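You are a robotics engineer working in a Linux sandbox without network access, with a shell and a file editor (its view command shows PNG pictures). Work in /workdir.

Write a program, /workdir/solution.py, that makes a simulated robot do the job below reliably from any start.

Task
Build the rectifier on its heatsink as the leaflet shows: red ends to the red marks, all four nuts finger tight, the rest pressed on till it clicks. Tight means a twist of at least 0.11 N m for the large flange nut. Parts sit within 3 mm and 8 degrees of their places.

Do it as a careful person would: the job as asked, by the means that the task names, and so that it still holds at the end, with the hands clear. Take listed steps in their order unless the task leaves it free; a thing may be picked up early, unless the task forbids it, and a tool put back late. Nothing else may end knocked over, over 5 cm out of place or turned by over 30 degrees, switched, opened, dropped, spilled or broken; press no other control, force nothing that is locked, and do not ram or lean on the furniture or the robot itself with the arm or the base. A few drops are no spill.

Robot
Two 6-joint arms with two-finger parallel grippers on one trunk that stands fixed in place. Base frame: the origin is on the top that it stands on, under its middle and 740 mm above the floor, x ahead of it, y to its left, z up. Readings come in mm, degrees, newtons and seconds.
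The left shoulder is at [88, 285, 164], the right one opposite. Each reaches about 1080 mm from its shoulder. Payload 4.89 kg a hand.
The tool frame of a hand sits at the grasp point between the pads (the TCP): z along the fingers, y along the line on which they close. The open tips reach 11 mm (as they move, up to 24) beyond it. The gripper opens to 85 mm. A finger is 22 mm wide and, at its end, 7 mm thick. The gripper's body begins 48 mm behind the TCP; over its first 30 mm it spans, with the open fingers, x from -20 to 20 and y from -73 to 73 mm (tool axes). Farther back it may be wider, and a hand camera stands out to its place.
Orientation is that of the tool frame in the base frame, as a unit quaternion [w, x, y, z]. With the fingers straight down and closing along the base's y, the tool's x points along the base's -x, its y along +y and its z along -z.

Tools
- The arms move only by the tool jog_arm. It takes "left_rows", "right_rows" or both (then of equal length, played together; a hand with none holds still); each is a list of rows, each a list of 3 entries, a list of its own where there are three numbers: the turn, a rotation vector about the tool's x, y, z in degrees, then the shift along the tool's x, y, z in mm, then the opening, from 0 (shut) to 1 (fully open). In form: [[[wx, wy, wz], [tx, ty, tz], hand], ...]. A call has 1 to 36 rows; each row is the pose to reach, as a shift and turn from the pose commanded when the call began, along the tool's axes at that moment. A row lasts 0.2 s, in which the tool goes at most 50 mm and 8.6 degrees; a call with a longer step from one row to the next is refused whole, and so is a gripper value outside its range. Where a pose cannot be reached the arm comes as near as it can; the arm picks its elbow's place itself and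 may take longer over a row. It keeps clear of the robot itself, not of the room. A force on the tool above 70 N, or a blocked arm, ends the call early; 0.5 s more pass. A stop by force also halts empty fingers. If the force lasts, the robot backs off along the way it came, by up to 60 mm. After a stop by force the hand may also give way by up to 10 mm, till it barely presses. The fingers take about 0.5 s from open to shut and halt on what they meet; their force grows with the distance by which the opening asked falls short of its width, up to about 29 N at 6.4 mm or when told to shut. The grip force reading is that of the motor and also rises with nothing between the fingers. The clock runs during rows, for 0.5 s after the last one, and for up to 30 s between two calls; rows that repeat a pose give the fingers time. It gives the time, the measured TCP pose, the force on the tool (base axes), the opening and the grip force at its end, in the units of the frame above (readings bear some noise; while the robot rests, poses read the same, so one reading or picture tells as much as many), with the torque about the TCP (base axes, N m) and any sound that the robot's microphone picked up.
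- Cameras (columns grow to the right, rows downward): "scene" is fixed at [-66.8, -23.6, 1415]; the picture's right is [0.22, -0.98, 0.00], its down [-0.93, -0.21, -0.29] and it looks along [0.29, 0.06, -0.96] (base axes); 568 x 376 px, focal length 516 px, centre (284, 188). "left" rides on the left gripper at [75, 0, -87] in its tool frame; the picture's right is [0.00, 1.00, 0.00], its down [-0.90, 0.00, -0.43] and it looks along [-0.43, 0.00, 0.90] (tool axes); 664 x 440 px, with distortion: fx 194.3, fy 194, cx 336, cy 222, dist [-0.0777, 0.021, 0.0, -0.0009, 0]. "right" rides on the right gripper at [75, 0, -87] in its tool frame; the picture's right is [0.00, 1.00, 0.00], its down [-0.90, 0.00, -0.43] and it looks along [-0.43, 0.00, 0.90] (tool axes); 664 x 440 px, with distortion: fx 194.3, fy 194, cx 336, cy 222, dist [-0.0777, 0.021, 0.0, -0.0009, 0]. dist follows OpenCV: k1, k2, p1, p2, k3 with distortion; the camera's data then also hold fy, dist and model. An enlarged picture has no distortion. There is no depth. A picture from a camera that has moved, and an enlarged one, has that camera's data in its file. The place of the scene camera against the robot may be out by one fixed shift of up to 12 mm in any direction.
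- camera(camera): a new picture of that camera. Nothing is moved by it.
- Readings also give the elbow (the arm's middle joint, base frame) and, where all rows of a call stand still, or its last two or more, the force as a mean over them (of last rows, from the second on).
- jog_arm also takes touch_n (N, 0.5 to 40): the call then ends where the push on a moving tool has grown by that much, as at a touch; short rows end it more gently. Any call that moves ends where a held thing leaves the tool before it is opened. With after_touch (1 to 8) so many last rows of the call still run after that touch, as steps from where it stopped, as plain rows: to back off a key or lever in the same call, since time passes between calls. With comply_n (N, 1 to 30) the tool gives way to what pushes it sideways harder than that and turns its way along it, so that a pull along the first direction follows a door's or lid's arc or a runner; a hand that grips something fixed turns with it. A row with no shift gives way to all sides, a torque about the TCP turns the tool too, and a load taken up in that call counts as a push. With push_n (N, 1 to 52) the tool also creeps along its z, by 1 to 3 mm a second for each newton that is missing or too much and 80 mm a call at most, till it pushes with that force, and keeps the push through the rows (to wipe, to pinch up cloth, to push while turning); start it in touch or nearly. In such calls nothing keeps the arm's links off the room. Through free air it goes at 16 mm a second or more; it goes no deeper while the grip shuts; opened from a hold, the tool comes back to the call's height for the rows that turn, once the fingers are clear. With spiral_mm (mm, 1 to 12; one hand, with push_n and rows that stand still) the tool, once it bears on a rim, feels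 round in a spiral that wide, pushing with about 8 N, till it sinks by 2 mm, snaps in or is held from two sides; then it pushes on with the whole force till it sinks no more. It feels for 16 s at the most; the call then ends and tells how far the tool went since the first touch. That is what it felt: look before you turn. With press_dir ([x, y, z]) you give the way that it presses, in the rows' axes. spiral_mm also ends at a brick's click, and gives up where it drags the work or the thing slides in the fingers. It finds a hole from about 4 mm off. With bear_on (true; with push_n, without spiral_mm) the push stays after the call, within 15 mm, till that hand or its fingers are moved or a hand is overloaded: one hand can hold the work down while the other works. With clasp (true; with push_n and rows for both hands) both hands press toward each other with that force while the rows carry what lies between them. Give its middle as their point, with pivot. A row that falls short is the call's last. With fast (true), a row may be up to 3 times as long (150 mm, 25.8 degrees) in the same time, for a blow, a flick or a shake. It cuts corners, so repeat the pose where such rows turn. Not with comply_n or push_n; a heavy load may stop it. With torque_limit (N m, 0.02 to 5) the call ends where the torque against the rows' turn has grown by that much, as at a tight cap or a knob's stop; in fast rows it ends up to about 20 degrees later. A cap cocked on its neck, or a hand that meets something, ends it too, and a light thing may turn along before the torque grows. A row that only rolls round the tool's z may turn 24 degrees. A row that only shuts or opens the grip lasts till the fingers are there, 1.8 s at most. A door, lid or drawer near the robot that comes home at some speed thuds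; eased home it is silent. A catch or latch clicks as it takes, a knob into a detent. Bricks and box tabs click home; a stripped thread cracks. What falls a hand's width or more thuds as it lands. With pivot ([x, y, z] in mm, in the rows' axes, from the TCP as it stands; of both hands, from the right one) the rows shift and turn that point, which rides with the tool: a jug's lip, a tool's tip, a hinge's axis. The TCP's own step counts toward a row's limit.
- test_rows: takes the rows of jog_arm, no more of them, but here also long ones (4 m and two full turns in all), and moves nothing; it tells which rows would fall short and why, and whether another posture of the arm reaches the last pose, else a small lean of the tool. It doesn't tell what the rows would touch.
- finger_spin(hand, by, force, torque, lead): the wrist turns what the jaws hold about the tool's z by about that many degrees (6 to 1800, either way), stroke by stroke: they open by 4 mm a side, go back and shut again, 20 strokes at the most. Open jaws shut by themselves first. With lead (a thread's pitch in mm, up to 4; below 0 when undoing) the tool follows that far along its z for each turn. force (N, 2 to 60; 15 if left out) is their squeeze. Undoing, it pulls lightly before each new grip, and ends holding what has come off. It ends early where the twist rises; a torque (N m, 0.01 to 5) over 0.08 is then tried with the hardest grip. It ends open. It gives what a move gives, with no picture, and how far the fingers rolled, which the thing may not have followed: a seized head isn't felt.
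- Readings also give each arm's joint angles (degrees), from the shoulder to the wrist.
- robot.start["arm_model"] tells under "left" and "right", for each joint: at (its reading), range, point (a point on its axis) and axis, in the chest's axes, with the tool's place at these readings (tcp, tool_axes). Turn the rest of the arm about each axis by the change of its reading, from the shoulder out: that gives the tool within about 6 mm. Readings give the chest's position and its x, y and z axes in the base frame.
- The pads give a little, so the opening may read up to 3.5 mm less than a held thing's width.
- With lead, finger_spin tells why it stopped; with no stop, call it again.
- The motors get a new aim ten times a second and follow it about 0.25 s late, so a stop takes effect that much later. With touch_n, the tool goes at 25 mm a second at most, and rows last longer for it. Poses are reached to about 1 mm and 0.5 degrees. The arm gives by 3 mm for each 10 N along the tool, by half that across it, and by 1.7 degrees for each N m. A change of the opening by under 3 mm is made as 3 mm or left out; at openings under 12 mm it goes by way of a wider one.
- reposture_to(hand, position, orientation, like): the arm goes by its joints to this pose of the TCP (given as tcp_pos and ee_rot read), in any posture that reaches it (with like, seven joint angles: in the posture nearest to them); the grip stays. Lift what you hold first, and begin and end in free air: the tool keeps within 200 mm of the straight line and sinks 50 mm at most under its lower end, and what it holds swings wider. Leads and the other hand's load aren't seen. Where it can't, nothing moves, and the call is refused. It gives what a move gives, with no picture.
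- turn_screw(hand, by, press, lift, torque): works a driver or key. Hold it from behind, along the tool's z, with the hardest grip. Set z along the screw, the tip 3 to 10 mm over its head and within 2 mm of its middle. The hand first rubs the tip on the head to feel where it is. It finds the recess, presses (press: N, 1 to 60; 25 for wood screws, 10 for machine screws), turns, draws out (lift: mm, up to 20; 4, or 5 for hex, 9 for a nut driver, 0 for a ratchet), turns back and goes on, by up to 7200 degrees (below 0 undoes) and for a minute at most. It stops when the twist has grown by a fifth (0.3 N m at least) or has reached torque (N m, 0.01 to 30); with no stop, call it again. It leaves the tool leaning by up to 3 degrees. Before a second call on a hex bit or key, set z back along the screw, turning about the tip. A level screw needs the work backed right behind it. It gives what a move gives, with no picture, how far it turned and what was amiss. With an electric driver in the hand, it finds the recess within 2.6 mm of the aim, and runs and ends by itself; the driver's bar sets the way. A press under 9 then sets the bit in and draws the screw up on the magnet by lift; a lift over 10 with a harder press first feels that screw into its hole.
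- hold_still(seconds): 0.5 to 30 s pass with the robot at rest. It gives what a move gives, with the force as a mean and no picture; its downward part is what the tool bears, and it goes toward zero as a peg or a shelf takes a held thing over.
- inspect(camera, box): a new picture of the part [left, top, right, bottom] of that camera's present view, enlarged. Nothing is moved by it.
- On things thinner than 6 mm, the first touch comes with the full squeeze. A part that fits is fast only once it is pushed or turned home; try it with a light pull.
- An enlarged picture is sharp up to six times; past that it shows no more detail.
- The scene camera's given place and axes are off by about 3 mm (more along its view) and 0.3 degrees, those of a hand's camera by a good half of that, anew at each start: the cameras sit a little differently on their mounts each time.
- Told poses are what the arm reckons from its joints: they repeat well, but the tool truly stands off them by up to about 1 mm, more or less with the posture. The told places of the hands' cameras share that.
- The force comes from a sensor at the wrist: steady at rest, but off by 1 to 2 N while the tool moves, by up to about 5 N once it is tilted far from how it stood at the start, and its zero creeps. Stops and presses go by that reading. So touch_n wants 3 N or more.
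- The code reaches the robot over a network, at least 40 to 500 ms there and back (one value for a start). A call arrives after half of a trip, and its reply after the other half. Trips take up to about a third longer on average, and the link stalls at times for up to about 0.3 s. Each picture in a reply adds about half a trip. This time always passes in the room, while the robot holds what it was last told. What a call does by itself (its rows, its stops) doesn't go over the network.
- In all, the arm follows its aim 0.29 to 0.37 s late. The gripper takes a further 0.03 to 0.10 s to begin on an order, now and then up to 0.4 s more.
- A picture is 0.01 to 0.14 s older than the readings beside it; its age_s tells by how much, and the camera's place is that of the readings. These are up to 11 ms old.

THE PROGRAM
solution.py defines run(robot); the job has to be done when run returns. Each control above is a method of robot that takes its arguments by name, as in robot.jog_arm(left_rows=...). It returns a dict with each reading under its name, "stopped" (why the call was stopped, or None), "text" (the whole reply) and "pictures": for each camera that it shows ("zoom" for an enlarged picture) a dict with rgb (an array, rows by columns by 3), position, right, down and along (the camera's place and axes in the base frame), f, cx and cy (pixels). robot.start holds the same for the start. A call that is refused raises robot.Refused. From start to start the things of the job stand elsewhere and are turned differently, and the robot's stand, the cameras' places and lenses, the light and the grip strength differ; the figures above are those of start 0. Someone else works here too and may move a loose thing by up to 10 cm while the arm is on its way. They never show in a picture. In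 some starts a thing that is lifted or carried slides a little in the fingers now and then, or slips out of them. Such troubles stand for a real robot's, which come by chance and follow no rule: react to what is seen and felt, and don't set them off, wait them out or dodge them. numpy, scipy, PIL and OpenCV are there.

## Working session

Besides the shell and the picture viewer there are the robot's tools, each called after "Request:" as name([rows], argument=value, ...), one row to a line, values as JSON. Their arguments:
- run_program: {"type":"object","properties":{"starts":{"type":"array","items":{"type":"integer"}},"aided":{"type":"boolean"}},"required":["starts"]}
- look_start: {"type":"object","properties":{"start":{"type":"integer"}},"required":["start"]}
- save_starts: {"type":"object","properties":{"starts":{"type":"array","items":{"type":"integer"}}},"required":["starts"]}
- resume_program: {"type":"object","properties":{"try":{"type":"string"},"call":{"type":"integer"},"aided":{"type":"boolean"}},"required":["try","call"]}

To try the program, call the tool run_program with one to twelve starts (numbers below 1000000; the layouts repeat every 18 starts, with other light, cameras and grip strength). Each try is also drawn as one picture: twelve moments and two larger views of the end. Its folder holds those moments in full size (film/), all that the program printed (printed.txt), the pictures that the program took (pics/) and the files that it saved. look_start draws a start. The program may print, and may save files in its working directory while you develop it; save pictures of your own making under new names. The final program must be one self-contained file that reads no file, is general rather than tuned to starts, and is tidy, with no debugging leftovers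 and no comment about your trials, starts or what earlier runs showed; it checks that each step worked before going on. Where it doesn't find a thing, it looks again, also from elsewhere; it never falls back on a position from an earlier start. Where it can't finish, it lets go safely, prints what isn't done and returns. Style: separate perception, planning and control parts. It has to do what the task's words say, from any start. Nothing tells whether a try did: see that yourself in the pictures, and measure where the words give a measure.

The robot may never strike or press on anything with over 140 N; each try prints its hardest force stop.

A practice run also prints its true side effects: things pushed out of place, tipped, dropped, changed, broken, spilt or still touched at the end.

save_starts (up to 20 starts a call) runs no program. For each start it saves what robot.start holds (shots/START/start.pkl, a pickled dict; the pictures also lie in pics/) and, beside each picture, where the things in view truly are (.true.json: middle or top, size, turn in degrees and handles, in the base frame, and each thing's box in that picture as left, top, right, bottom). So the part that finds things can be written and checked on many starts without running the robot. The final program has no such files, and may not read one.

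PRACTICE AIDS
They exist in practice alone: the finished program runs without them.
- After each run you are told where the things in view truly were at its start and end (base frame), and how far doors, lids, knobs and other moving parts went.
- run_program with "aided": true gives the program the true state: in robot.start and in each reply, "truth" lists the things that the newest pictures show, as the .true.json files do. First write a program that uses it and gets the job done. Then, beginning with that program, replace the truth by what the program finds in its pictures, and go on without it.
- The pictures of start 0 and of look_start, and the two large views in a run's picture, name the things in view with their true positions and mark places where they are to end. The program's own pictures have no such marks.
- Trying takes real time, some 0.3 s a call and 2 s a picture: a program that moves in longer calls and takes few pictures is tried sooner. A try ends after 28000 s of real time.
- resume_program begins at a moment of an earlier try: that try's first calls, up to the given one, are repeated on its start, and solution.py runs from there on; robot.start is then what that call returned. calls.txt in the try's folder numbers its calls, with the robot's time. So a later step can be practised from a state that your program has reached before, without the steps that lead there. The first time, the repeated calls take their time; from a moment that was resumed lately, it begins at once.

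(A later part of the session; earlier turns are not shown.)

```bash
cd /workdir && ls && wc -l src/*.py dev/*.py solution.py && cat dev/trace.py && cat dev/build.py
```

```text
dev
pics
runs
shots
solution.py
src
start0
v
    71 src/00_head.py
   156 src/10_shapes.py
   200 src/12_parts.py
   137 src/20_view.py
    75 src/22_fit.py
    67 src/24_plan.py
   275 src/26_find.py
    55 src/27_measure.py
    69 src/28_bench.py
   109 src/30_kinematics.py
   144 src/32_space.py
   233 src/34_moves.py
    49 src/36_lookout.py
   187 src/40_control.py
    66 src/42_crew.py
   359 src/50_job.py
    77 dev/base.py
     7 dev/build.py
    26 dev/c1.py
    31 dev/c2.py
    27 dev/e1.py
    25 dev/e2.py
    13 dev/e3.py
    21 dev/e4.py
    13 dev/e5.py
    13 dev/e6.py
   140 dev/exp.py
   108 dev/lib.py
    15 dev/ml.py
    13 dev/mont.py
    52 dev/p1.py
    26 dev/t1.py
     8 dev/t2.py
    32 dev/t3.py
    21 dev/t4.py
    27 dev/t5.py
    12 dev/t6.py
    11 dev/t7.py
    16 dev/t8.py
    81 dev/trace.py
    20 dev/truth.py
  2335 solution.py
  5422 total
# ---- development tracing
import pickle, time, traceback, builtins
np.set_printoptions(precision=2,suppress=True,linewidth=200)
LOG=[]; TRACE=open('trace.txt','w'); CLOCK=[0.0]
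def tr(*a):
    TRACE.write(f'[{CLOCK[0]:6.1f}] '+' '.join(str(x) for x in a)+'\n'); TRACE.flush()
def print(*a):
    tr('PRINT',*a)
    if not str(a[0]).endswith(': done'): builtins.print(f'[{CLOCK[0]:.0f}]',' '.join(str(x) for x in a)[:130])
def f2(a): return np.round(np.asarray(a,float),2).tolist()
def vid(view): return getattr(view,'number',None)
_view=Arm._view
def _v(self,picture):
    v=_view(self,picture); v.number=len(LOG)
    LOG.append(dict(tag='',arm=self.side,clock=CLOCK[0],view=dict(jpg=cv2.imencode('.jpg',v.rgb[...,::-1],[1,96,cv2.IMWRITE_JPEG_SAMPLING_FACTOR,cv2.IMWRITE_JPEG_SAMPLING_FACTOR_444])[1],told=v.told,focal=v.focal,centre=v.centre,distortion=v.distortion,tool=v.tool,opening=v.opening,mount=v.mount),calls=[]))
    return v
Arm._view=_v
_call=Arm.call; NCALL=[0]
def _c(self,name,**a):
    r=_call(self,name,**a); NCALL[0]+=1
    if 'clock' in r: CLOCK[0]=r['clock']
    if name not in ('camera','inspect'):
        extra=[l[:160] for l in r['text'].split('\n') if l.strip() and not l.startswith(('clock','left_','right_','chest')) and 'joints allow' not in l and not (r['stopped'] and r['stopped'] in l)]
        opts={k:v for k,v in a.items() if 'rows' not in k and k!='hand'}
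        if opts or extra or r['stopped'] or VERBOSE:
            s=self.side; tr(f'  #{NCALL[0]}',name,s[0],len(a.get(s+'_rows',[])),opts,r[s+'_tcp_pos'],'F',r[s+'_wrist_force'],'w',r[s+'_grip_width'],(r['stopped'] or '')[:90],*extra)
    return r
Arm.call=_c; VERBOSE=False
def kname(x): return x.name if isinstance(x,Kind) else ('T',x.kind.name,x.pose.copy(),x.quality) if isinstance(x,Thing) else x
def note(view,name,**d):
    e=LOG[view.number]; e['tag']+=name+' '; e['calls'].append((name,d))
def diff(a,b,shape,axes=np.eye(3)): return f2(axes.T@(apply(a,shape.middle)-apply(b,shape.middle))),f2(axes.T@turn_vector(a[:3,:3]@b[:3,:3].T))
def wrapf(name,after):
    f=globals()[name]
    def g(*a,**k):
        r=f(*a,**k); after(r,*a,**k); return r
    globals()[name]=g
wrapf('fit_mount',lambda r,v:(note(v,'pads'),tr(' mount',vid(v),f2(r[0]),round(r[1],2))))
wrapf('examine',lambda r,v,t,sp,fx,tu:(note(v,'examine',kind=t.kind.name,start=t.pose.copy(),pose=r.pose if r else None,spheres=sp.astype('f4')),tr(' examine',vid(v),t.kind.name,f2(t.middle),r and (round(r.quality,2),diff(r.pose,t.pose,t.kind.shape),'up',f2(r.pose[2,:3])))))
wrapf('fit_lying',lambda r,v,t:(note(v,'lying',kind=t.kind.name,start=t.pose.copy(),pose=r.pose),tr(' lying',vid(v),round(r.share,2),diff(r.pose,t.pose,t.kind.shape))))
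wrapf('fit_held',lambda r,v,k,h:(note(v,'held',kind=k.name,start=v.tool@h,pose=r.pose),tr(' held',vid(v),round(r.share,2),diff(r.pose,v.tool@h,k.shape,v.tool[:3,:3]))))
wrapf('fit_work',lambda r,v,d,H,c,dist:(note(v,'work',done=d,start=H,pose=r.pose),tr(' work',vid(v),round(r.share,2),r.count,diff(r.pose,H,HEATSINK),f2(r.pose[:3,3]))))
wrapf('fit_placed',lambda r,v,k,p,o:(note(v,'placed',kind=k.name,start=p,pose=r.pose),tr(' placed',vid(v),round(r.share,2),diff(r.pose,p,k.shape))))
def wrapm(cls,name,before=None,after=None):
    f=getattr(cls,name)
    def g(self,*a,**k):
        if before: before(self,*a,**k)
        r=f(self,*a,**k)
        if after: after(self,r,*a,**k)
        return r
    setattr(cls,name,g)
def things(b): return ' '.join(f"{t.kind.name.split()[0 if 'sleeved' in t.kind.name else -1][:4]}{t.quality:.2f}@{t.middle[0]:.0f},{t.middle[1]:.0f}"+(f't{angle_between(t.pose[:3,2],Z):.0f}' if t.pose[2,2]<.99 else '') for t in b.loose)
def _plan(self,r,low,high,tiles):
    first=len(LOG)-1-len(tiles); LOG[first]['tag']+='plan '; LOG[first]['calls'].append(('plan',dict(low=low,high=high,n=1+len(tiles),spheres=self.crew.spheres().astype('f4'),H=self.bench and self.bench.heatsink,done=self.bench and self.bench.done)))
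    tr('plan view',first,self.arm.side,f2(self.arm.tool[:3,3]),round(heading(-self.arm.tool[:3,0])),low.round(),high.round(),len(tiles))
wrapm(Job,'plan_view',after=_plan)
wrapm(Job,'take_in',after=lambda s,r,*a:tr(' known',things(s.bench),'leaflet',s.bench.leaflet is not None and f2(s.bench.leaflet[:2,3]),'unseen',round(((s.bench.looks<=0)*s.bench.odds).sum()/s.bench.odds.sum(),2)))
wrapm(Job,'choose',after=lambda s,r,t,st:tr('move',st.name,r[0].kind.name,f2(r[0].middle),r[1].side,'park',r[1].parking,'grip',r[0].kind.grips.index(r[1].hold.grip),'open',r[1].opening,'cost',round(r[1].cost,1),'lean',round(angle_between((r[0].pose@r[1].hold.tool)[:3,2],-Z)),'final' if r[1].final else f2(r[1].goal[:3,3])))
STATES={}
def _state(s,step):
    b=s.bench; STATES[NCALL[0]]=dict(H=b.heatsink,leaflet=b.leaflet,done=b.done,looks=b.looks.copy(),loose=[(t.kind.name,t.pose,t.quality) for t in b.loose],tumbled=[k.name for k in b.tumbled],mounts={k:(a.mount,a.calibrated) for k,a in s.crew.arms.items()},side=s.arm.side,parking=s.crew.parking)
    tr(f'== attempt {step.name} after call {NCALL[0]}')
wrapm(Job,'attempt',before=_state)
RESUME=None; HOOK=None
def run(robot):
    try:
        if RESUME:
            if 'left' not in robot.start.get('pictures',{}) or 'right' not in robot.start['pictures']:
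                robot.start['pictures']={c:robot.camera(camera=c)['pictures'][c] for c in ('left','right')}; NCALL[0]+=2
            st=pickle.loads(RESUME); NCALL[0]+=st['call']; job=Job(robot); b=job.bench=Bench(st['H']); K={k.name:k for k in KINDS}
            b.leaflet=st['leaflet']; b.leaflet_finder.best=lambda:st['leaflet']; b.done=st['done']; b.looks[:]=st['looks']; b.loose=[Thing(K[k],p,q) for k,p,q in st['loose']]; b.tumbled={K[k] for k in st['tumbled']}
            for k,(m,c) in st['mounts'].items(): job.crew.arms[k].mount,job.crew.arms[k].calibrated=m,c
            job.crew.arm=job.crew.arms[st['side']]; job.crew.parking=st['parking']; job.planner()
            job.find_heatsink=job.survey=lambda:True
        else: job=Job(robot)
        if HOOK: HOOK(job)
        else: job.run()
    except Exception:
        tr(traceback.format_exc()); builtins.print(traceback.format_exc()[-700:])
    finally:
        pickle.dump(LOG,open('log.pkl','wb')); pickle.dump(STATES,open('states.pkl','wb'))
import glob,sys
src=''.join(open(f).read() for f in sorted(glob.glob('/workdir/src/*.py')))
for extra in sys.argv[1:]: src+='\n\n'+open(extra).read()
src=src.rstrip()+'\n'
compile(src,'solution.py','exec')
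open('/workdir/solution.py','w').write(src)
print(len(src.split('\n')),'lines')
```

```bash
cd /workdir && cat src/00_head.py src/10_shapes.py src/12_parts.py src/20_view.py
```

```text
"""Builds the welder's rectifier on its heatsink, in the order of the leaflet.

Lengths are in mm, angles in degrees, poses are 4 x 4 matrices in the base frame.
The file has five parts: shapes, perception, planning, control and the job itself.
"""
import copy
import functools
import itertools
import math
import re

import cv2
import numpy as np
from scipy.spatial import ConvexHull
from scipy.spatial.transform import Rotation

X, Y, Z = np.eye(3)


def unit(v):
    v = np.asarray(v, float)
    return v / np.linalg.norm(v, axis=-1, keepdims=True)


def turn(vector):
    """Rotation matrix of a rotation vector in degrees."""
    return Rotation.from_rotvec(np.asarray(vector, float), degrees=True).as_matrix()


def turn_vector(matrix):
    return Rotation.from_matrix(matrix[:3, :3]).as_rotvec(degrees=True)


def pose(position=(0, 0, 0), rotation=None):
    result = np.eye(4)
    result[:3, 3] = position
    if rotation is not None:
        result[:3, :3] = rotation
    return result


def inverse(frame):
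    return pose(-frame[:3, :3].T @ frame[:3, 3], frame[:3, :3].T)


def apply(frame, points):
    return np.asarray(points, float) @ frame[:3, :3].T + frame[:3, 3]


def shifted(frame, offset):
    return pose(frame[:3, 3] + offset, frame[:3, :3])


def angle_between(a, b):
    return math.degrees(math.acos(np.clip(unit(a) @ unit(b), -1, 1)))


def wrap(angle, period=360.0):
    return (angle + period / 2) % period - period / 2


def heading(vector):
    return math.degrees(math.atan2(vector[1], vector[0]))


def gap(a, b):
    """Distance and angle between two poses."""
    return (np.linalg.norm(a[:3, 3] - b[:3, 3]),
            np.linalg.norm(turn_vector(a[:3, :3].T @ b[:3, :3])))


# ======================================================================================
# Shapes: the parts as convex solids, flat marks and holes
# ======================================================================================

class Solid:
    """A convex solid of one colour, with its faces and edges."""

    def __init__(self, points, colour, drawn=True):
        self.points, self.colour, self.drawn = np.asarray(points, float), colour, drawn
        planes = []
        for plane in ConvexHull(self.points).equations:
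            if not any(np.abs(plane - known).max() < 1e-4 for known in planes):
                planes.append(plane)
        self.planes = np.array(planes)
        self.faces, sides = [], {}
        for number, plane in enumerate(self.planes):
            corners = np.flatnonzero(np.abs(self.points @ plane[:3] + plane[3]) < 1e-3)
            spokes = self.points[corners] - self.points[corners].mean(0)
            across = np.cross(plane[:3], spokes[0])
            corners = corners[np.argsort(np.arctan2(spokes @ across, spokes @ spokes[0]))]
            self.faces.append(corners)
            for a, b in zip(corners, np.roll(corners, -1)):
                sides.setdefault((min(a, b), max(a, b)), []).append(number)
        self.edges = [(a, b, *pair) for (a, b), pair in sides.items() if len(pair) == 2]

    def placed(self, frame):
        return Solid(apply(frame, self.points), self.colour, self.drawn)

    def hides(self, points, eye):
        """Which of the points lie behind this solid, seen from the eye."""
        depth = points @ self.planes[:, :3].T + self.planes[:, 3] + 0.04
        slope = (self.planes[:, :3] @ eye + self.planes[:, 3] + 0.04) - depth
        crossing = -depth / np.where(np.abs(slope) < 1e-9, 1e-9, slope)
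        enter = np.where(slope < 0, crossing, 0).max(1)
        leave = np.where(slope >= 0, crossing, 1).min(1)
        return enter < leave


class Mark:
    """A convex outline on a face that looks up (or down); with a depth, the rim of a hole."""

    def __init__(self, outline, z, colour=None, depth=0.0, facing=1):
        self.points = np.c_[outline, np.full(len(outline), float(z))]
        self.colour, self.depth, self.normal = colour, depth, facing * Z

    def placed(self, frame):
        points = apply(frame, self.points)
        return Mark(points[:, :2], points[0, 2], self.colour, self.depth, self.normal[2])

    def shows(self, points, eye):
        """Which points at the bottom of the hole are seen through its mouth."""
        share = (self.points[0, 2] - points[:, 2]) / (eye[2] - points[:, 2])
        through = points[:, :2] + share[:, None] * (eye[:2] - points[:, :2])
        corner = self.points[:, :2]
        side = np.roll(corner, -1, 0) - corner
        inward = unit(np.c_[-side[:, 1], side[:, 0]])
        return (through @ inward.T - (corner * inward).sum(1)).min(1) > 0.15


def block(xs, ys, zs, colour, bevel=0.0, drawn=True):
    middle = np.array([np.mean(xs), np.mean(ys), np.mean(zs)])
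    half = np.abs([xs[1] - xs[0], ys[1] - ys[0], zs[1] - zs[0]]) / 2
    signs = np.array(list(itertools.product((-1, 1), repeat=3)))
    halves = [half - bevel * (1 - axis) for axis in np.eye(3)] if bevel else [half]
    return Solid(np.vstack([middle + signs * h for h in halves]), colour, drawn)


def circle(radius, x=0.0, y=0.0, sides=24):
    angles = np.arange(sides) * 2 * np.pi / sides
    return np.c_[x + radius * np.cos(angles), y + radius * np.sin(angles)]


def oblong(width, length, x=0.0, y=0.0):
    return np.array([[-1, -1], [1, -1], [1, 1], [-1, 1]]) * [width / 2, length / 2] + [x, y]


def turned(profile, colour, x=0.0, y=0.0, sides=24):
    """A solid of revolution from (radius, height) pairs."""
    return Solid(np.vstack([np.c_[circle(r, x, y, sides), np.full(sides, z)]
                            for r, z in profile]), colour)


class Shape:
    """Solids and marks in one frame, with points sampled along all their edges."""

    def __init__(self, solids, marks=(), spacing=1.5):
        self.solids, self.marks = list(solids), list(marks)
        corners, edges = [], []
        for solid in self.solids:
            first = len(corners)
            corners.extend(solid.points)
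            if solid.drawn:
                edges += [(first + a, first + b, solid.planes[f, :3], solid.planes[g, :3], -1)
                          for a, b, f, g in solid.edges]
        for number, mark in enumerate(self.marks):
            for sunk in {0.0, mark.depth}:
                first, count = len(corners), len(mark.points)
                corners.extend(mark.points - sunk * mark.normal)
                edges += [(first + k, first + (k + 1) % count, mark.normal, mark.normal,
                           number if sunk else -1) for k in range(count)]
        self.corners = np.array(corners)
        samples = []
        for a, b, *rest in edges:
            count = max(1, round(np.linalg.norm(self.corners[a] - self.corners[b]) / spacing))
            samples += [(a, b, (k + 0.5) / count, *rest) for k in range(count)]
        self.start, self.end, self.share, self.left, self.right, self.hole = (
            np.array(column) for column in zip(*samples))
        run = self.corners[self.end] - self.corners[self.start]
        self.points = self.corners[self.start] + self.share[:, None] * run
        self.tangents = unit(run)
        self.sharp = ((self.left * self.right).sum(1) < 0.9) | np.all(self.left == self.right, 1)
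        self.hull = self.corners[ConvexHull(self.corners).vertices]
        self.low, self.high = self.hull.min(0), self.hull.max(0)
        self.middle = (self.low + self.high) / 2
        self.radius = np.linalg.norm(self.hull - self.middle, axis=1).max()
        self.planes = np.vstack([solid.planes for solid in self.solids])
        self.firsts = np.cumsum([0] + [len(solid.planes) for solid in self.solids[:-1]])

    def distance(self, points, far):
        """About how near the nearest of the points comes (below 0: inside), at most `far`."""
        points = points[((points > self.low - far) & (points < self.high + far)).all(1)]
        if not len(points):
            return far
        heights = points @ self.planes[:, :3].T + self.planes[:, 3]
        return min(far, np.maximum.reduceat(heights, self.firsts, axis=1).min())

    def hides(self, points, eye):
        hidden = np.zeros(len(points), bool)
        for solid in self.solids:
            hidden |= solid.hides(points, eye)
        return hidden

    def visible(self, eye):
        """Numbers of the edge samples that can be seen from the eye (in the shape's frame)."""
        sight = unit(eye - self.points)
        left, right = (self.left * sight).sum(1) > 0.02, (self.right * sight).sum(1) > 0.02
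        seen = np.flatnonzero(np.where(self.sharp, left | right, left ^ right)
                              & (np.abs((self.tangents * sight).sum(1)) < 0.97))
        tested = self.points[seen]
        clear = np.ones(len(seen), bool)
        for number in set(self.hole[seen]) - {-1}:
            inside, mark = self.hole[seen] == number, self.marks[number]
            clear[inside] = mark.shows(tested[inside], eye)
            tested[inside] += mark.depth * mark.normal
        return seen[clear & ~self.hides(tested, eye)]


def shape_gap(first, first_pose, second, second_pose, far=10.0):
    """The distance between two shapes, at most `far`."""
    between = inverse(first_pose) @ second_pose
    if np.linalg.norm(apply(between, second.middle) - first.middle) > first.radius + second.radius + far:
        return far
    return min(first.distance(apply(between, second.points), far),
               second.distance(apply(inverse(between), first.points), far))


def module_shape():
    solids = [block((-17, 17), (-47, 47), (0, 5), None),
              block((-17, 17), (-33, 33), (3, 25), "black", 2.0),
              block((-17.1, 17.1), (-33.4, -30.6), (12, 24.2), "red", 0.6)]
    holes = []
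    for side in (-1, 1):
        solids += [block((-10.9, 10.9), (side * 11.1, side * 28.9), (25, 25.8), "brass"),
                   turned([(4, 25.8), (4, 34.6), (3.05, 36.5)], "brass", 0, side * 20, 16)]
        holes.append(Mark(circle(2.85, 0, side * 41, 16), 5, depth=5))
    return Shape(solids, holes, 2.0)


def link_shape(sleeve):
    tab = [(67 + x * thick, y * wide, z) for x in (-1, 1) for y in (-1, 1)
           for thick, wide, z in ((1.5, 10, 18), (1.5, 10, 40.3), (0.3, 8.6, 42.3))]
    return Shape([block((-70, 45), (-10, 10), (0, 3), "copper"),
                  block((45, 63.5), (-10.4, 10.4), (0, 3.2), sleeve),
                  block((63.5, 70.5), (-12, 12), (0, 18), sleeve, 1.0),
                  Solid(tab, "copper")],
                 [Mark(circle(4.55, x, 0, 20), 3, "hole", depth=3) for x in LINK_HOLES], 2.0)


def capacitor_shape():
    foot = [(x * (7 - cut), y * (15.5 - cut), z) for x in (-1, 1) for y in (-1, 1)
            for cut, z in ((1.0, 0), (0, 1.3), (0, 9))]
    return Shape([Solid(foot, "yellow"), block((-7, 7), (-15.5, 15.5), (7, 25.8), "yellow", 2.0)],
                 spacing=1.2)


def switch_shape():
    return Shape([turned([(7.2, 0), (8, 1.2), (8, 6.8)], None),
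                  turned([(8, 6.8), (8, 17.8), (7, 19)], "white"),
                  turned([(2.55, 19), (2.55, 19.3)], "red", sides=16)], spacing=1.2)


def nut_shape():
    return Shape([turned([(8.8, 0), (8.8, 1.1), (6.4, 2.4)], "steel"),
                  turned([(7.52, 1.5), (7.52, 11)], "steel", sides=6)],
                 [Mark(circle(4.15, sides=16), 11, "hole"),
                  Mark(circle(4.15, sides=16), 0, "hole", facing=-1)], 1.0)


def boot_shape():
    return Shape([block((-6, 6), (-13.8, 13.8), (0, 24.5), "red"),
                  block((-6, 6), (-13.9, 13.9), (24.5, 27.5), "red", 0.8)], spacing=1.2)


def sensor_shape():
    clips = [block((-6, 6), (side * 13.5, side * 17.5), (15, 17), "white") for side in (-1, 1)]
    return Shape([block((-11, 11), (-19, 19), (0, 15), "blue")] + clips,
                 [Mark(oblong(3.6, 20.6), 15, "hole")], 1.2)


def heatsink_shape():
    """In its frame z = 0 is the top face, and the red marks lie toward -y."""
    solids = [block((-99.1, 99.1), (-64.1, 64.1), (-4, 0), None),
              block((-88.55, -67.45), (-55.05, -16.95), (0, 8), None),
              block((66, 90), (23, 47), (0, 6), None)]
    marks = [Mark(oblong(14.4, 31.4, -78, -36), 8, depth=8), Mark(circle(8.2, 78, 35), 6, depth=6)]
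    for x in (-36, 36):
        marks += [Mark(oblong(24, 8, x, -57), 0.05, "red"), Mark(oblong(31, 70, x), 0.05)]
        solids += [turned([(2.6, 0), (2.6, 8), (1.05, 11)], None, x, y, 8) for y in (-41, 41)]
    return Shape(solids, marks, 2.5)


def rest_shape():
    return Shape([block((-51, -39), (-50, 50), (0, 14), "wood"),
                  block((39, 51), (-50, 50), (0, 14), "wood"),
                  block((-39, 39), (-12, 12), (0, 4), "wood")], spacing=3.0)


FULL_OPENING = 85.0


def tip_reach(width):
    """How far the finger tips reach beyond the TCP at an opening."""
    return 25.0 - 57.15 * (1 - math.sqrt(1 - ((width / 2 - 5.6) / 57.15) ** 2))


def pads_shape(width):
    """The two finger pads at an opening, in the tool's frame."""
    tip, inner = tip_reach(width), width / 2 + 0.1
    outline = ((11, tip - 37.3), (11, tip - 3.4), (8.4, tip))
    return Shape([Solid([(k * x, side * (inner + y), z) for x, z in outline for k in (-1, 1)
                         for y in layer], None)
                  for side in (-1, 1) for layer in ((0, 1.56), (1.56, 6.6))], spacing=1.2)


@functools.lru_cache(maxsize=None)
def hand_shape(width):
    """The whole gripper with its camera at an opening, in the tool's frame."""
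    tip, inner = tip_reach(width), width / 2
    solids = [block((-20, 20), (-42, 42), (-105, -48), None),
              block((-56, 38), (-38, 38), (-150, -82), None),
              block((38, 98), (-21, 21), (-126, -84), None)]
    for side in (-1, 1):
        linkage = ((12, inner, tip - 38), (12, inner + 16, tip - 38), (13, inner + 32, tip - 43),
                   (19.5, 63 + width / 8, tip - 92), (19.5, 7, -80), (19.5, inner, tip - 48))
        solids += [block((-11, 11), (side * inner, side * (inner + 6.7)), (tip - 38, tip), None),
                   block((-8, 8), (side * (inner + 6), side * (inner + 13.5)), (tip - 38, tip - 6), None),
                   Solid([(k * x, side * y, z) for x, y, z in linkage for k in (-1, 1)], None)]
    return Shape(solids, spacing=5.0)


class Grip:
    """Where a part can be pinched: the line of closing, the width there, and the patch for the
    pads to cover, given by its middle, half its length and half its height."""

    def __init__(self, axis, width, middle, half_length, half_height):
        self.axis, self.width, self.middle = unit(axis), width, np.array(middle, float)
        steps = np.linspace(-1, 1, 7)
        self.patch = self.middle + np.array([a * half_length * np.cross(Z, self.axis) + b * half_height * Z
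                                             for a in steps for b in steps])


def round_grips(width, height, half_height):
    return [Grip(turn(Z * angle) @ X, width, (0, 0, height), 0, half_height) for angle in range(0, 180, 30)]


class Kind:
    """A kind of part, found by a patch of its `colour` of some least area and width. `period` is
    the turn about its z after which it looks the same (0: any), `ups` are the directions in its
    frame that can point up when it lies on the bench. The best grips come first."""

    def __init__(self, name, shape, colour, least_patch, period, grips=(), ups=(Z,), count=1):
        self.name, self.shape, self.colour, self.period = name, shape, colour, period
        self.least_area, self.least_width = least_patch
        self.grips, self.ups, self.count = grips, ups, count
        self.round = period < 90
        self.unsteady = colour == "copper"


LINK_HOLES = (-54.0, 18.0)
LINK_GRIPS = (Grip(X, 3.0, (67, 0, 30), 8, 10), Grip(Y, 24.0, (67, 0, 10), 3, 7))
LINK_UPS = (Z, unit((0.018, 1, 0)), unit((0.018, -1, 0)), unit((0.28, 0, -1)))
BOX_UPS = (Z, X, Y, -Z)

MODULE = Kind("diode module", module_shape(), "black", (200, 4), 360,
              [Grip(X, 34.0, (0, y, 15), 8, 8) for y in (0, 16, -16)] + [Grip(Y, 66.4, (0, 0, 17), 8, 6)],
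              (Z, X, -X, -Z), count=2)
CAPACITOR = Kind("snubber capacitor", capacitor_shape(), "yellow", (120, 0), 180,
                 (Grip(Y, 31.0, (0, 0, 17.5), 5, 6.5), Grip(X, 14.0, (0, 0, 17.5), 8, 6.5)), BOX_UPS)
SWITCH = Kind("thermal switch", switch_shape(), "white", (50, 0), 0, round_grips(16.0, 13.2, 4.5),
              (Z, X, -Z))
BLACK_LINK, RED_LINK = (Kind(sleeve + " sleeved link", link_shape(sleeve), "copper", (200, 0), 360,
                             LINK_GRIPS, LINK_UPS) for sleeve in ("black", "red"))
NUT = Kind("large flange nut", nut_shape(), "steel", (40, 0), 60, round_grips(15.0, 7.2, 3.6),
           (Z, unit((0, 1, -0.23)), -Z), count=4)
BOOT = Kind("terminal boot", boot_shape(), "red", (120, 0), 180,
            (Grip(Y, 27.6, (0, 0, 16), 5, 8), Grip(X, 12.0, (0, 0, 16), 8, 8)), BOX_UPS)
SENSOR = Kind("current sensor", sensor_shape(), "blue", (120, 0), 180,
              (Grip(Y, 38.0, (0, 0, 8.5), 8, 6), Grip(X, 22.0, (0, 0, 8.5), 8, 6)), BOX_UPS)
LINK_REST = Kind("link rest", rest_shape(), "wood", (500, 0), 180)
KINDS = (BLACK_LINK, RED_LINK, MODULE, LINK_REST, CAPACITOR, SENSOR, BOOT, SWITCH, NUT)

HEATSINK = heatsink_shape()
HEATSINK_TOP = 46.0
HEATSINK_BODY = Shape([block((-106, 106), (-75, 75), (-HEATSINK_TOP, -22), None),
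                       block((-100, 100), (-65, 65), (-22, 0), None)] + HEATSINK.solids[1:],
                      spacing=6.0)
LEAFLET_WIDTH = 420.0
LEAFLET = Shape([Solid([(x * LEAFLET_WIDTH / 2, y, z) for x in (-1, 1)
                        for y, z in ((0, 0), (153, 265), (193, 0))], None)], spacing=20.0)
PAD_TOP, LINK_THICKNESS, COLLAR_TOP, STUD_TOP, PITCH = 25.8, 3.0, 18.0, 36.5, 1.25


class Step:
    """One part to fit: its place in the heatsink's frame, how it is made fast there, and how far
    above that place it first meets the work. `press` is the height of the face to press on."""

    def __init__(self, name, kind, place, fastening, entry, press=None):
        self.name, self.kind, self.place = name, kind, place
        self.fastening, self.entry, self.press = fastening, entry, press


RED_PLACE, BLACK_PLACE = pose((18, -20, PAD_TOP)), pose((-18, 20, PAD_TOP), turn(Z * 180))
ON_TAB, NUT_SEAT = pose((67, 0, COLLAR_TOP)), PAD_TOP + LINK_THICKNESS
STEPS = (Step("first diode module", MODULE, pose((36, 0, 0)), "click", 11.0, 25.0),
         Step("second diode module", MODULE, pose((-36, 0, 0)), "click", 11.0, 25.0),
         Step("snubber capacitor", CAPACITOR, pose((-78, -36, 0)), "click", 8.0, 25.8),
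         Step("thermal switch", SWITCH, pose((78, 35, 0)), "click", 6.0, 19.3),
         Step("red link", RED_LINK, RED_PLACE, "lay", STUD_TOP - PAD_TOP),
         Step("black link", BLACK_LINK, BLACK_PLACE, "lay", STUD_TOP - PAD_TOP),
         *(Step(f"nut {number}", NUT, pose((x, y, NUT_SEAT)), "screw", STUD_TOP - NUT_SEAT)
           for number, (x, y) in enumerate(((36, -20), (-36, 20), (-36, -20), (36, 20)), 1)),
         Step("terminal boot", BOOT, RED_PLACE @ ON_TAB, "click", 24.3, 27.5),
         Step("current sensor", SENSOR, BLACK_PLACE @ ON_TAB, "click", 24.3, 15.0))


@functools.lru_cache(maxsize=None)
def assembly_shape(count):
    """The heatsink with the parts of the first steps, but for the nuts, whose turn is unknown."""
    solids, marks = list(HEATSINK.solids), list(HEATSINK.marks)
    for step in STEPS[:count]:
        if step.kind is not NUT:
            solids += [solid.placed(step.place) for solid in step.kind.shape.solids]
            marks += [mark.placed(step.place) for mark in step.kind.shape.marks]
    return Shape(solids, marks, 2.0)


# ======================================================================================
# Perception: pictures, colours and the fitting of shapes
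# ======================================================================================

class View:
    """One picture and its camera. `mount` corrects the told place of the camera."""

    def __init__(self, picture, mount=None, tool=None, opening=None):
        self.rgb = np.ascontiguousarray(picture["rgb"])
        self.height, self.width = self.rgb.shape[:2]
        axes = np.array([picture["right"], picture["down"], picture["along"]], float).T
        self.told = pose(picture["position"], Rotation.from_matrix(axes).as_matrix())
        self.mount = np.eye(4) if mount is None else mount
        self.focal = np.array([picture["f"], picture.get("fy", picture["f"])], float)
        self.centre = np.array([picture["cx"], picture["cy"]], float) - 0.5
        self.distortion = picture.get("dist")
        self.tool, self.opening = tool, opening
        self.smooth = cv2.GaussianBlur(self.rgb.astype(np.float32), (0, 0), 0.8)

    @property
    def camera(self):
        return self.told @ self.mount

    @property
    def eye(self):
        return self.camera[:3, 3]

    def project(self, points):
        local = apply(inverse(self.camera), points)
        flat = local[..., :2] / np.maximum(local[..., 2:], 1.0)
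        if self.distortion is not None:
            flat = distort(flat, self.distortion)
        return flat * self.focal + self.centre

    def ray(self, pixels):
        flat = (np.asarray(pixels, float) - self.centre) / self.focal
        if self.distortion is not None:
            seen = flat.copy()
            for _ in range(12):
                flat = flat + 0.7 * (seen - distort(flat, self.distortion))
        return np.concatenate([flat, np.ones_like(flat[..., :1])], -1) @ self.camera[:3, :3].T

    def on_level(self, pixels, z):
        """The points at height z that show at these pixels."""
        ray = self.ray(pixels)
        return self.eye + ray * (z - self.eye[2]) / np.minimum(ray[..., 2:], -1e-6)

    def contains(self, pixels, margin=0):
        return ((pixels >= margin) & (pixels <= np.array([self.width, self.height]) - 1 - margin)).all(-1)

    def scale(self, point):
        """Pixels per mm at a point."""
        return self.focal[0] / max(apply(inverse(self.camera), point)[2], 1.0)


def distort(flat, coefficients):
    k1, k2, p1, p2, k3 = coefficients
    x, y = flat[..., 0], flat[..., 1]
    r2 = np.minimum(x * x + y * y, 9.0)
    gain = 1 + r2 * (k1 + r2 * (k2 + r2 * k3))
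    return np.stack([x * gain + 2 * p1 * x * y + p2 * (r2 + 2 * x * x),
                     y * gain + p1 * (r2 + 2 * y * y) + 2 * p2 * x * y], -1)


def lookup(image, pixels):
    """Bilinear values of an image at pixels of shape (rows, columns, 2)."""
    return cv2.remap(image, pixels.astype(np.float32), None, cv2.INTER_LINEAR,
                     borderMode=cv2.BORDER_REPLICATE)


class EdgeMatch:
    """The edges of a shape at a pose, paired with the nearest edges of one picture."""

    def __init__(self, view, shape, where, reach, covers=()):
        self.view = view
        index = shape.visible(apply(inverse(where), view.eye))
        points = apply(where, shape.points[index])
        pixels = view.project(points)
        keep = view.contains(pixels, 3)
        for cover, cover_pose in covers:
            back = inverse(cover_pose)
            keep[keep] = ~cover.hides(apply(back, points[keep]), apply(back, view.eye))
        self.index, self.points, pixels = index[keep], points[keep], pixels[keep]
        self.count = len(self.index)
        self.offset = self.strength = np.zeros(0)
        self.normals = self.targets = np.zeros((0, 2))
        if not self.count:
            return
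        ahead = view.project(self.points + 0.2 * shape.tangents[self.index] @ where[:3, :3].T)
        along = unit(ahead - pixels)
        self.normals = np.c_[-along[:, 1], along[:, 0]]
        self.offset, self.strength = self._search(pixels, along, reach)
        self.targets = pixels + self.offset[:, None] * self.normals

    def _search(self, pixels, along, reach):
        steps = np.arange(-math.ceil(reach) - 2, math.ceil(reach) + 3)
        line = pixels[:, None] + steps[:, None] * self.normals[:, None]
        profile = np.mean([lookup(self.view.smooth, line + k * along[:, None])
                           for k in (-2, 0, 2)], 0)
        slope = np.linalg.norm(profile[:, 2:] - profile[:, :-2], axis=2)
        level = profile.mean(2)
        before, peak, after = slope[:, :-2], slope[:, 1:-1], slope[:, 2:]
        contrast = peak / (level[:, 2:-2] + 40.0)
        steps = steps[2:-2]
        merit = (np.sqrt(np.minimum(contrast, 0.25)) * ((peak >= before) & (peak > after))
                 * (contrast > 0.03) * np.exp(-0.5 * (steps / (0.6 * reach + 0.5)) ** 2))
        rows, best = np.arange(len(pixels)), merit.argmax(1)
        before, peak, after = before[rows, best], peak[rows, best], after[rows, best]
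        fine = 0.5 * (after - before) / np.maximum(2 * peak - before - after, 1e-6)
        strength = np.clip(contrast[rows, best] / 0.15, 0, 1) * (merit[rows, best] > 0)
        return steps[best] + np.clip(fine, -0.5, 0.5), strength

    def weights(self, reach):
        return self.strength * np.clip(1 - (self.offset / (1.2 * reach)) ** 2, 0, 1) ** 2

    def gradients(self):
        """How each pixel moves along its normal as its point moves in the camera's frame."""
        local = apply(inverse(self.view.camera), self.points)
        depth = local[:, 2:]
        sideways = self.normals * self.view.focal / depth
        return local, np.c_[sideways, -(sideways * local[:, :2] / depth).sum(1)]

    def pose_jacobian(self, pivot):
        push = self.gradients()[1] @ self.view.camera[:3, :3].T
        return np.c_[push, np.radians(np.cross(self.points - pivot, push))]

    def mount_jacobian(self):
        local, push = self.gradients()
        return -np.c_[push, np.radians(np.cross(local, push))]


def nudged(where, step, pivot):
    """A pose shifted by step[:3] and turned by step[3:] about the pivot."""
    rotation = turn(step[3:])
    return pose(pivot + step[:3] + rotation @ (where[:3, 3] - pivot), rotation @ where[:3, :3])
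```

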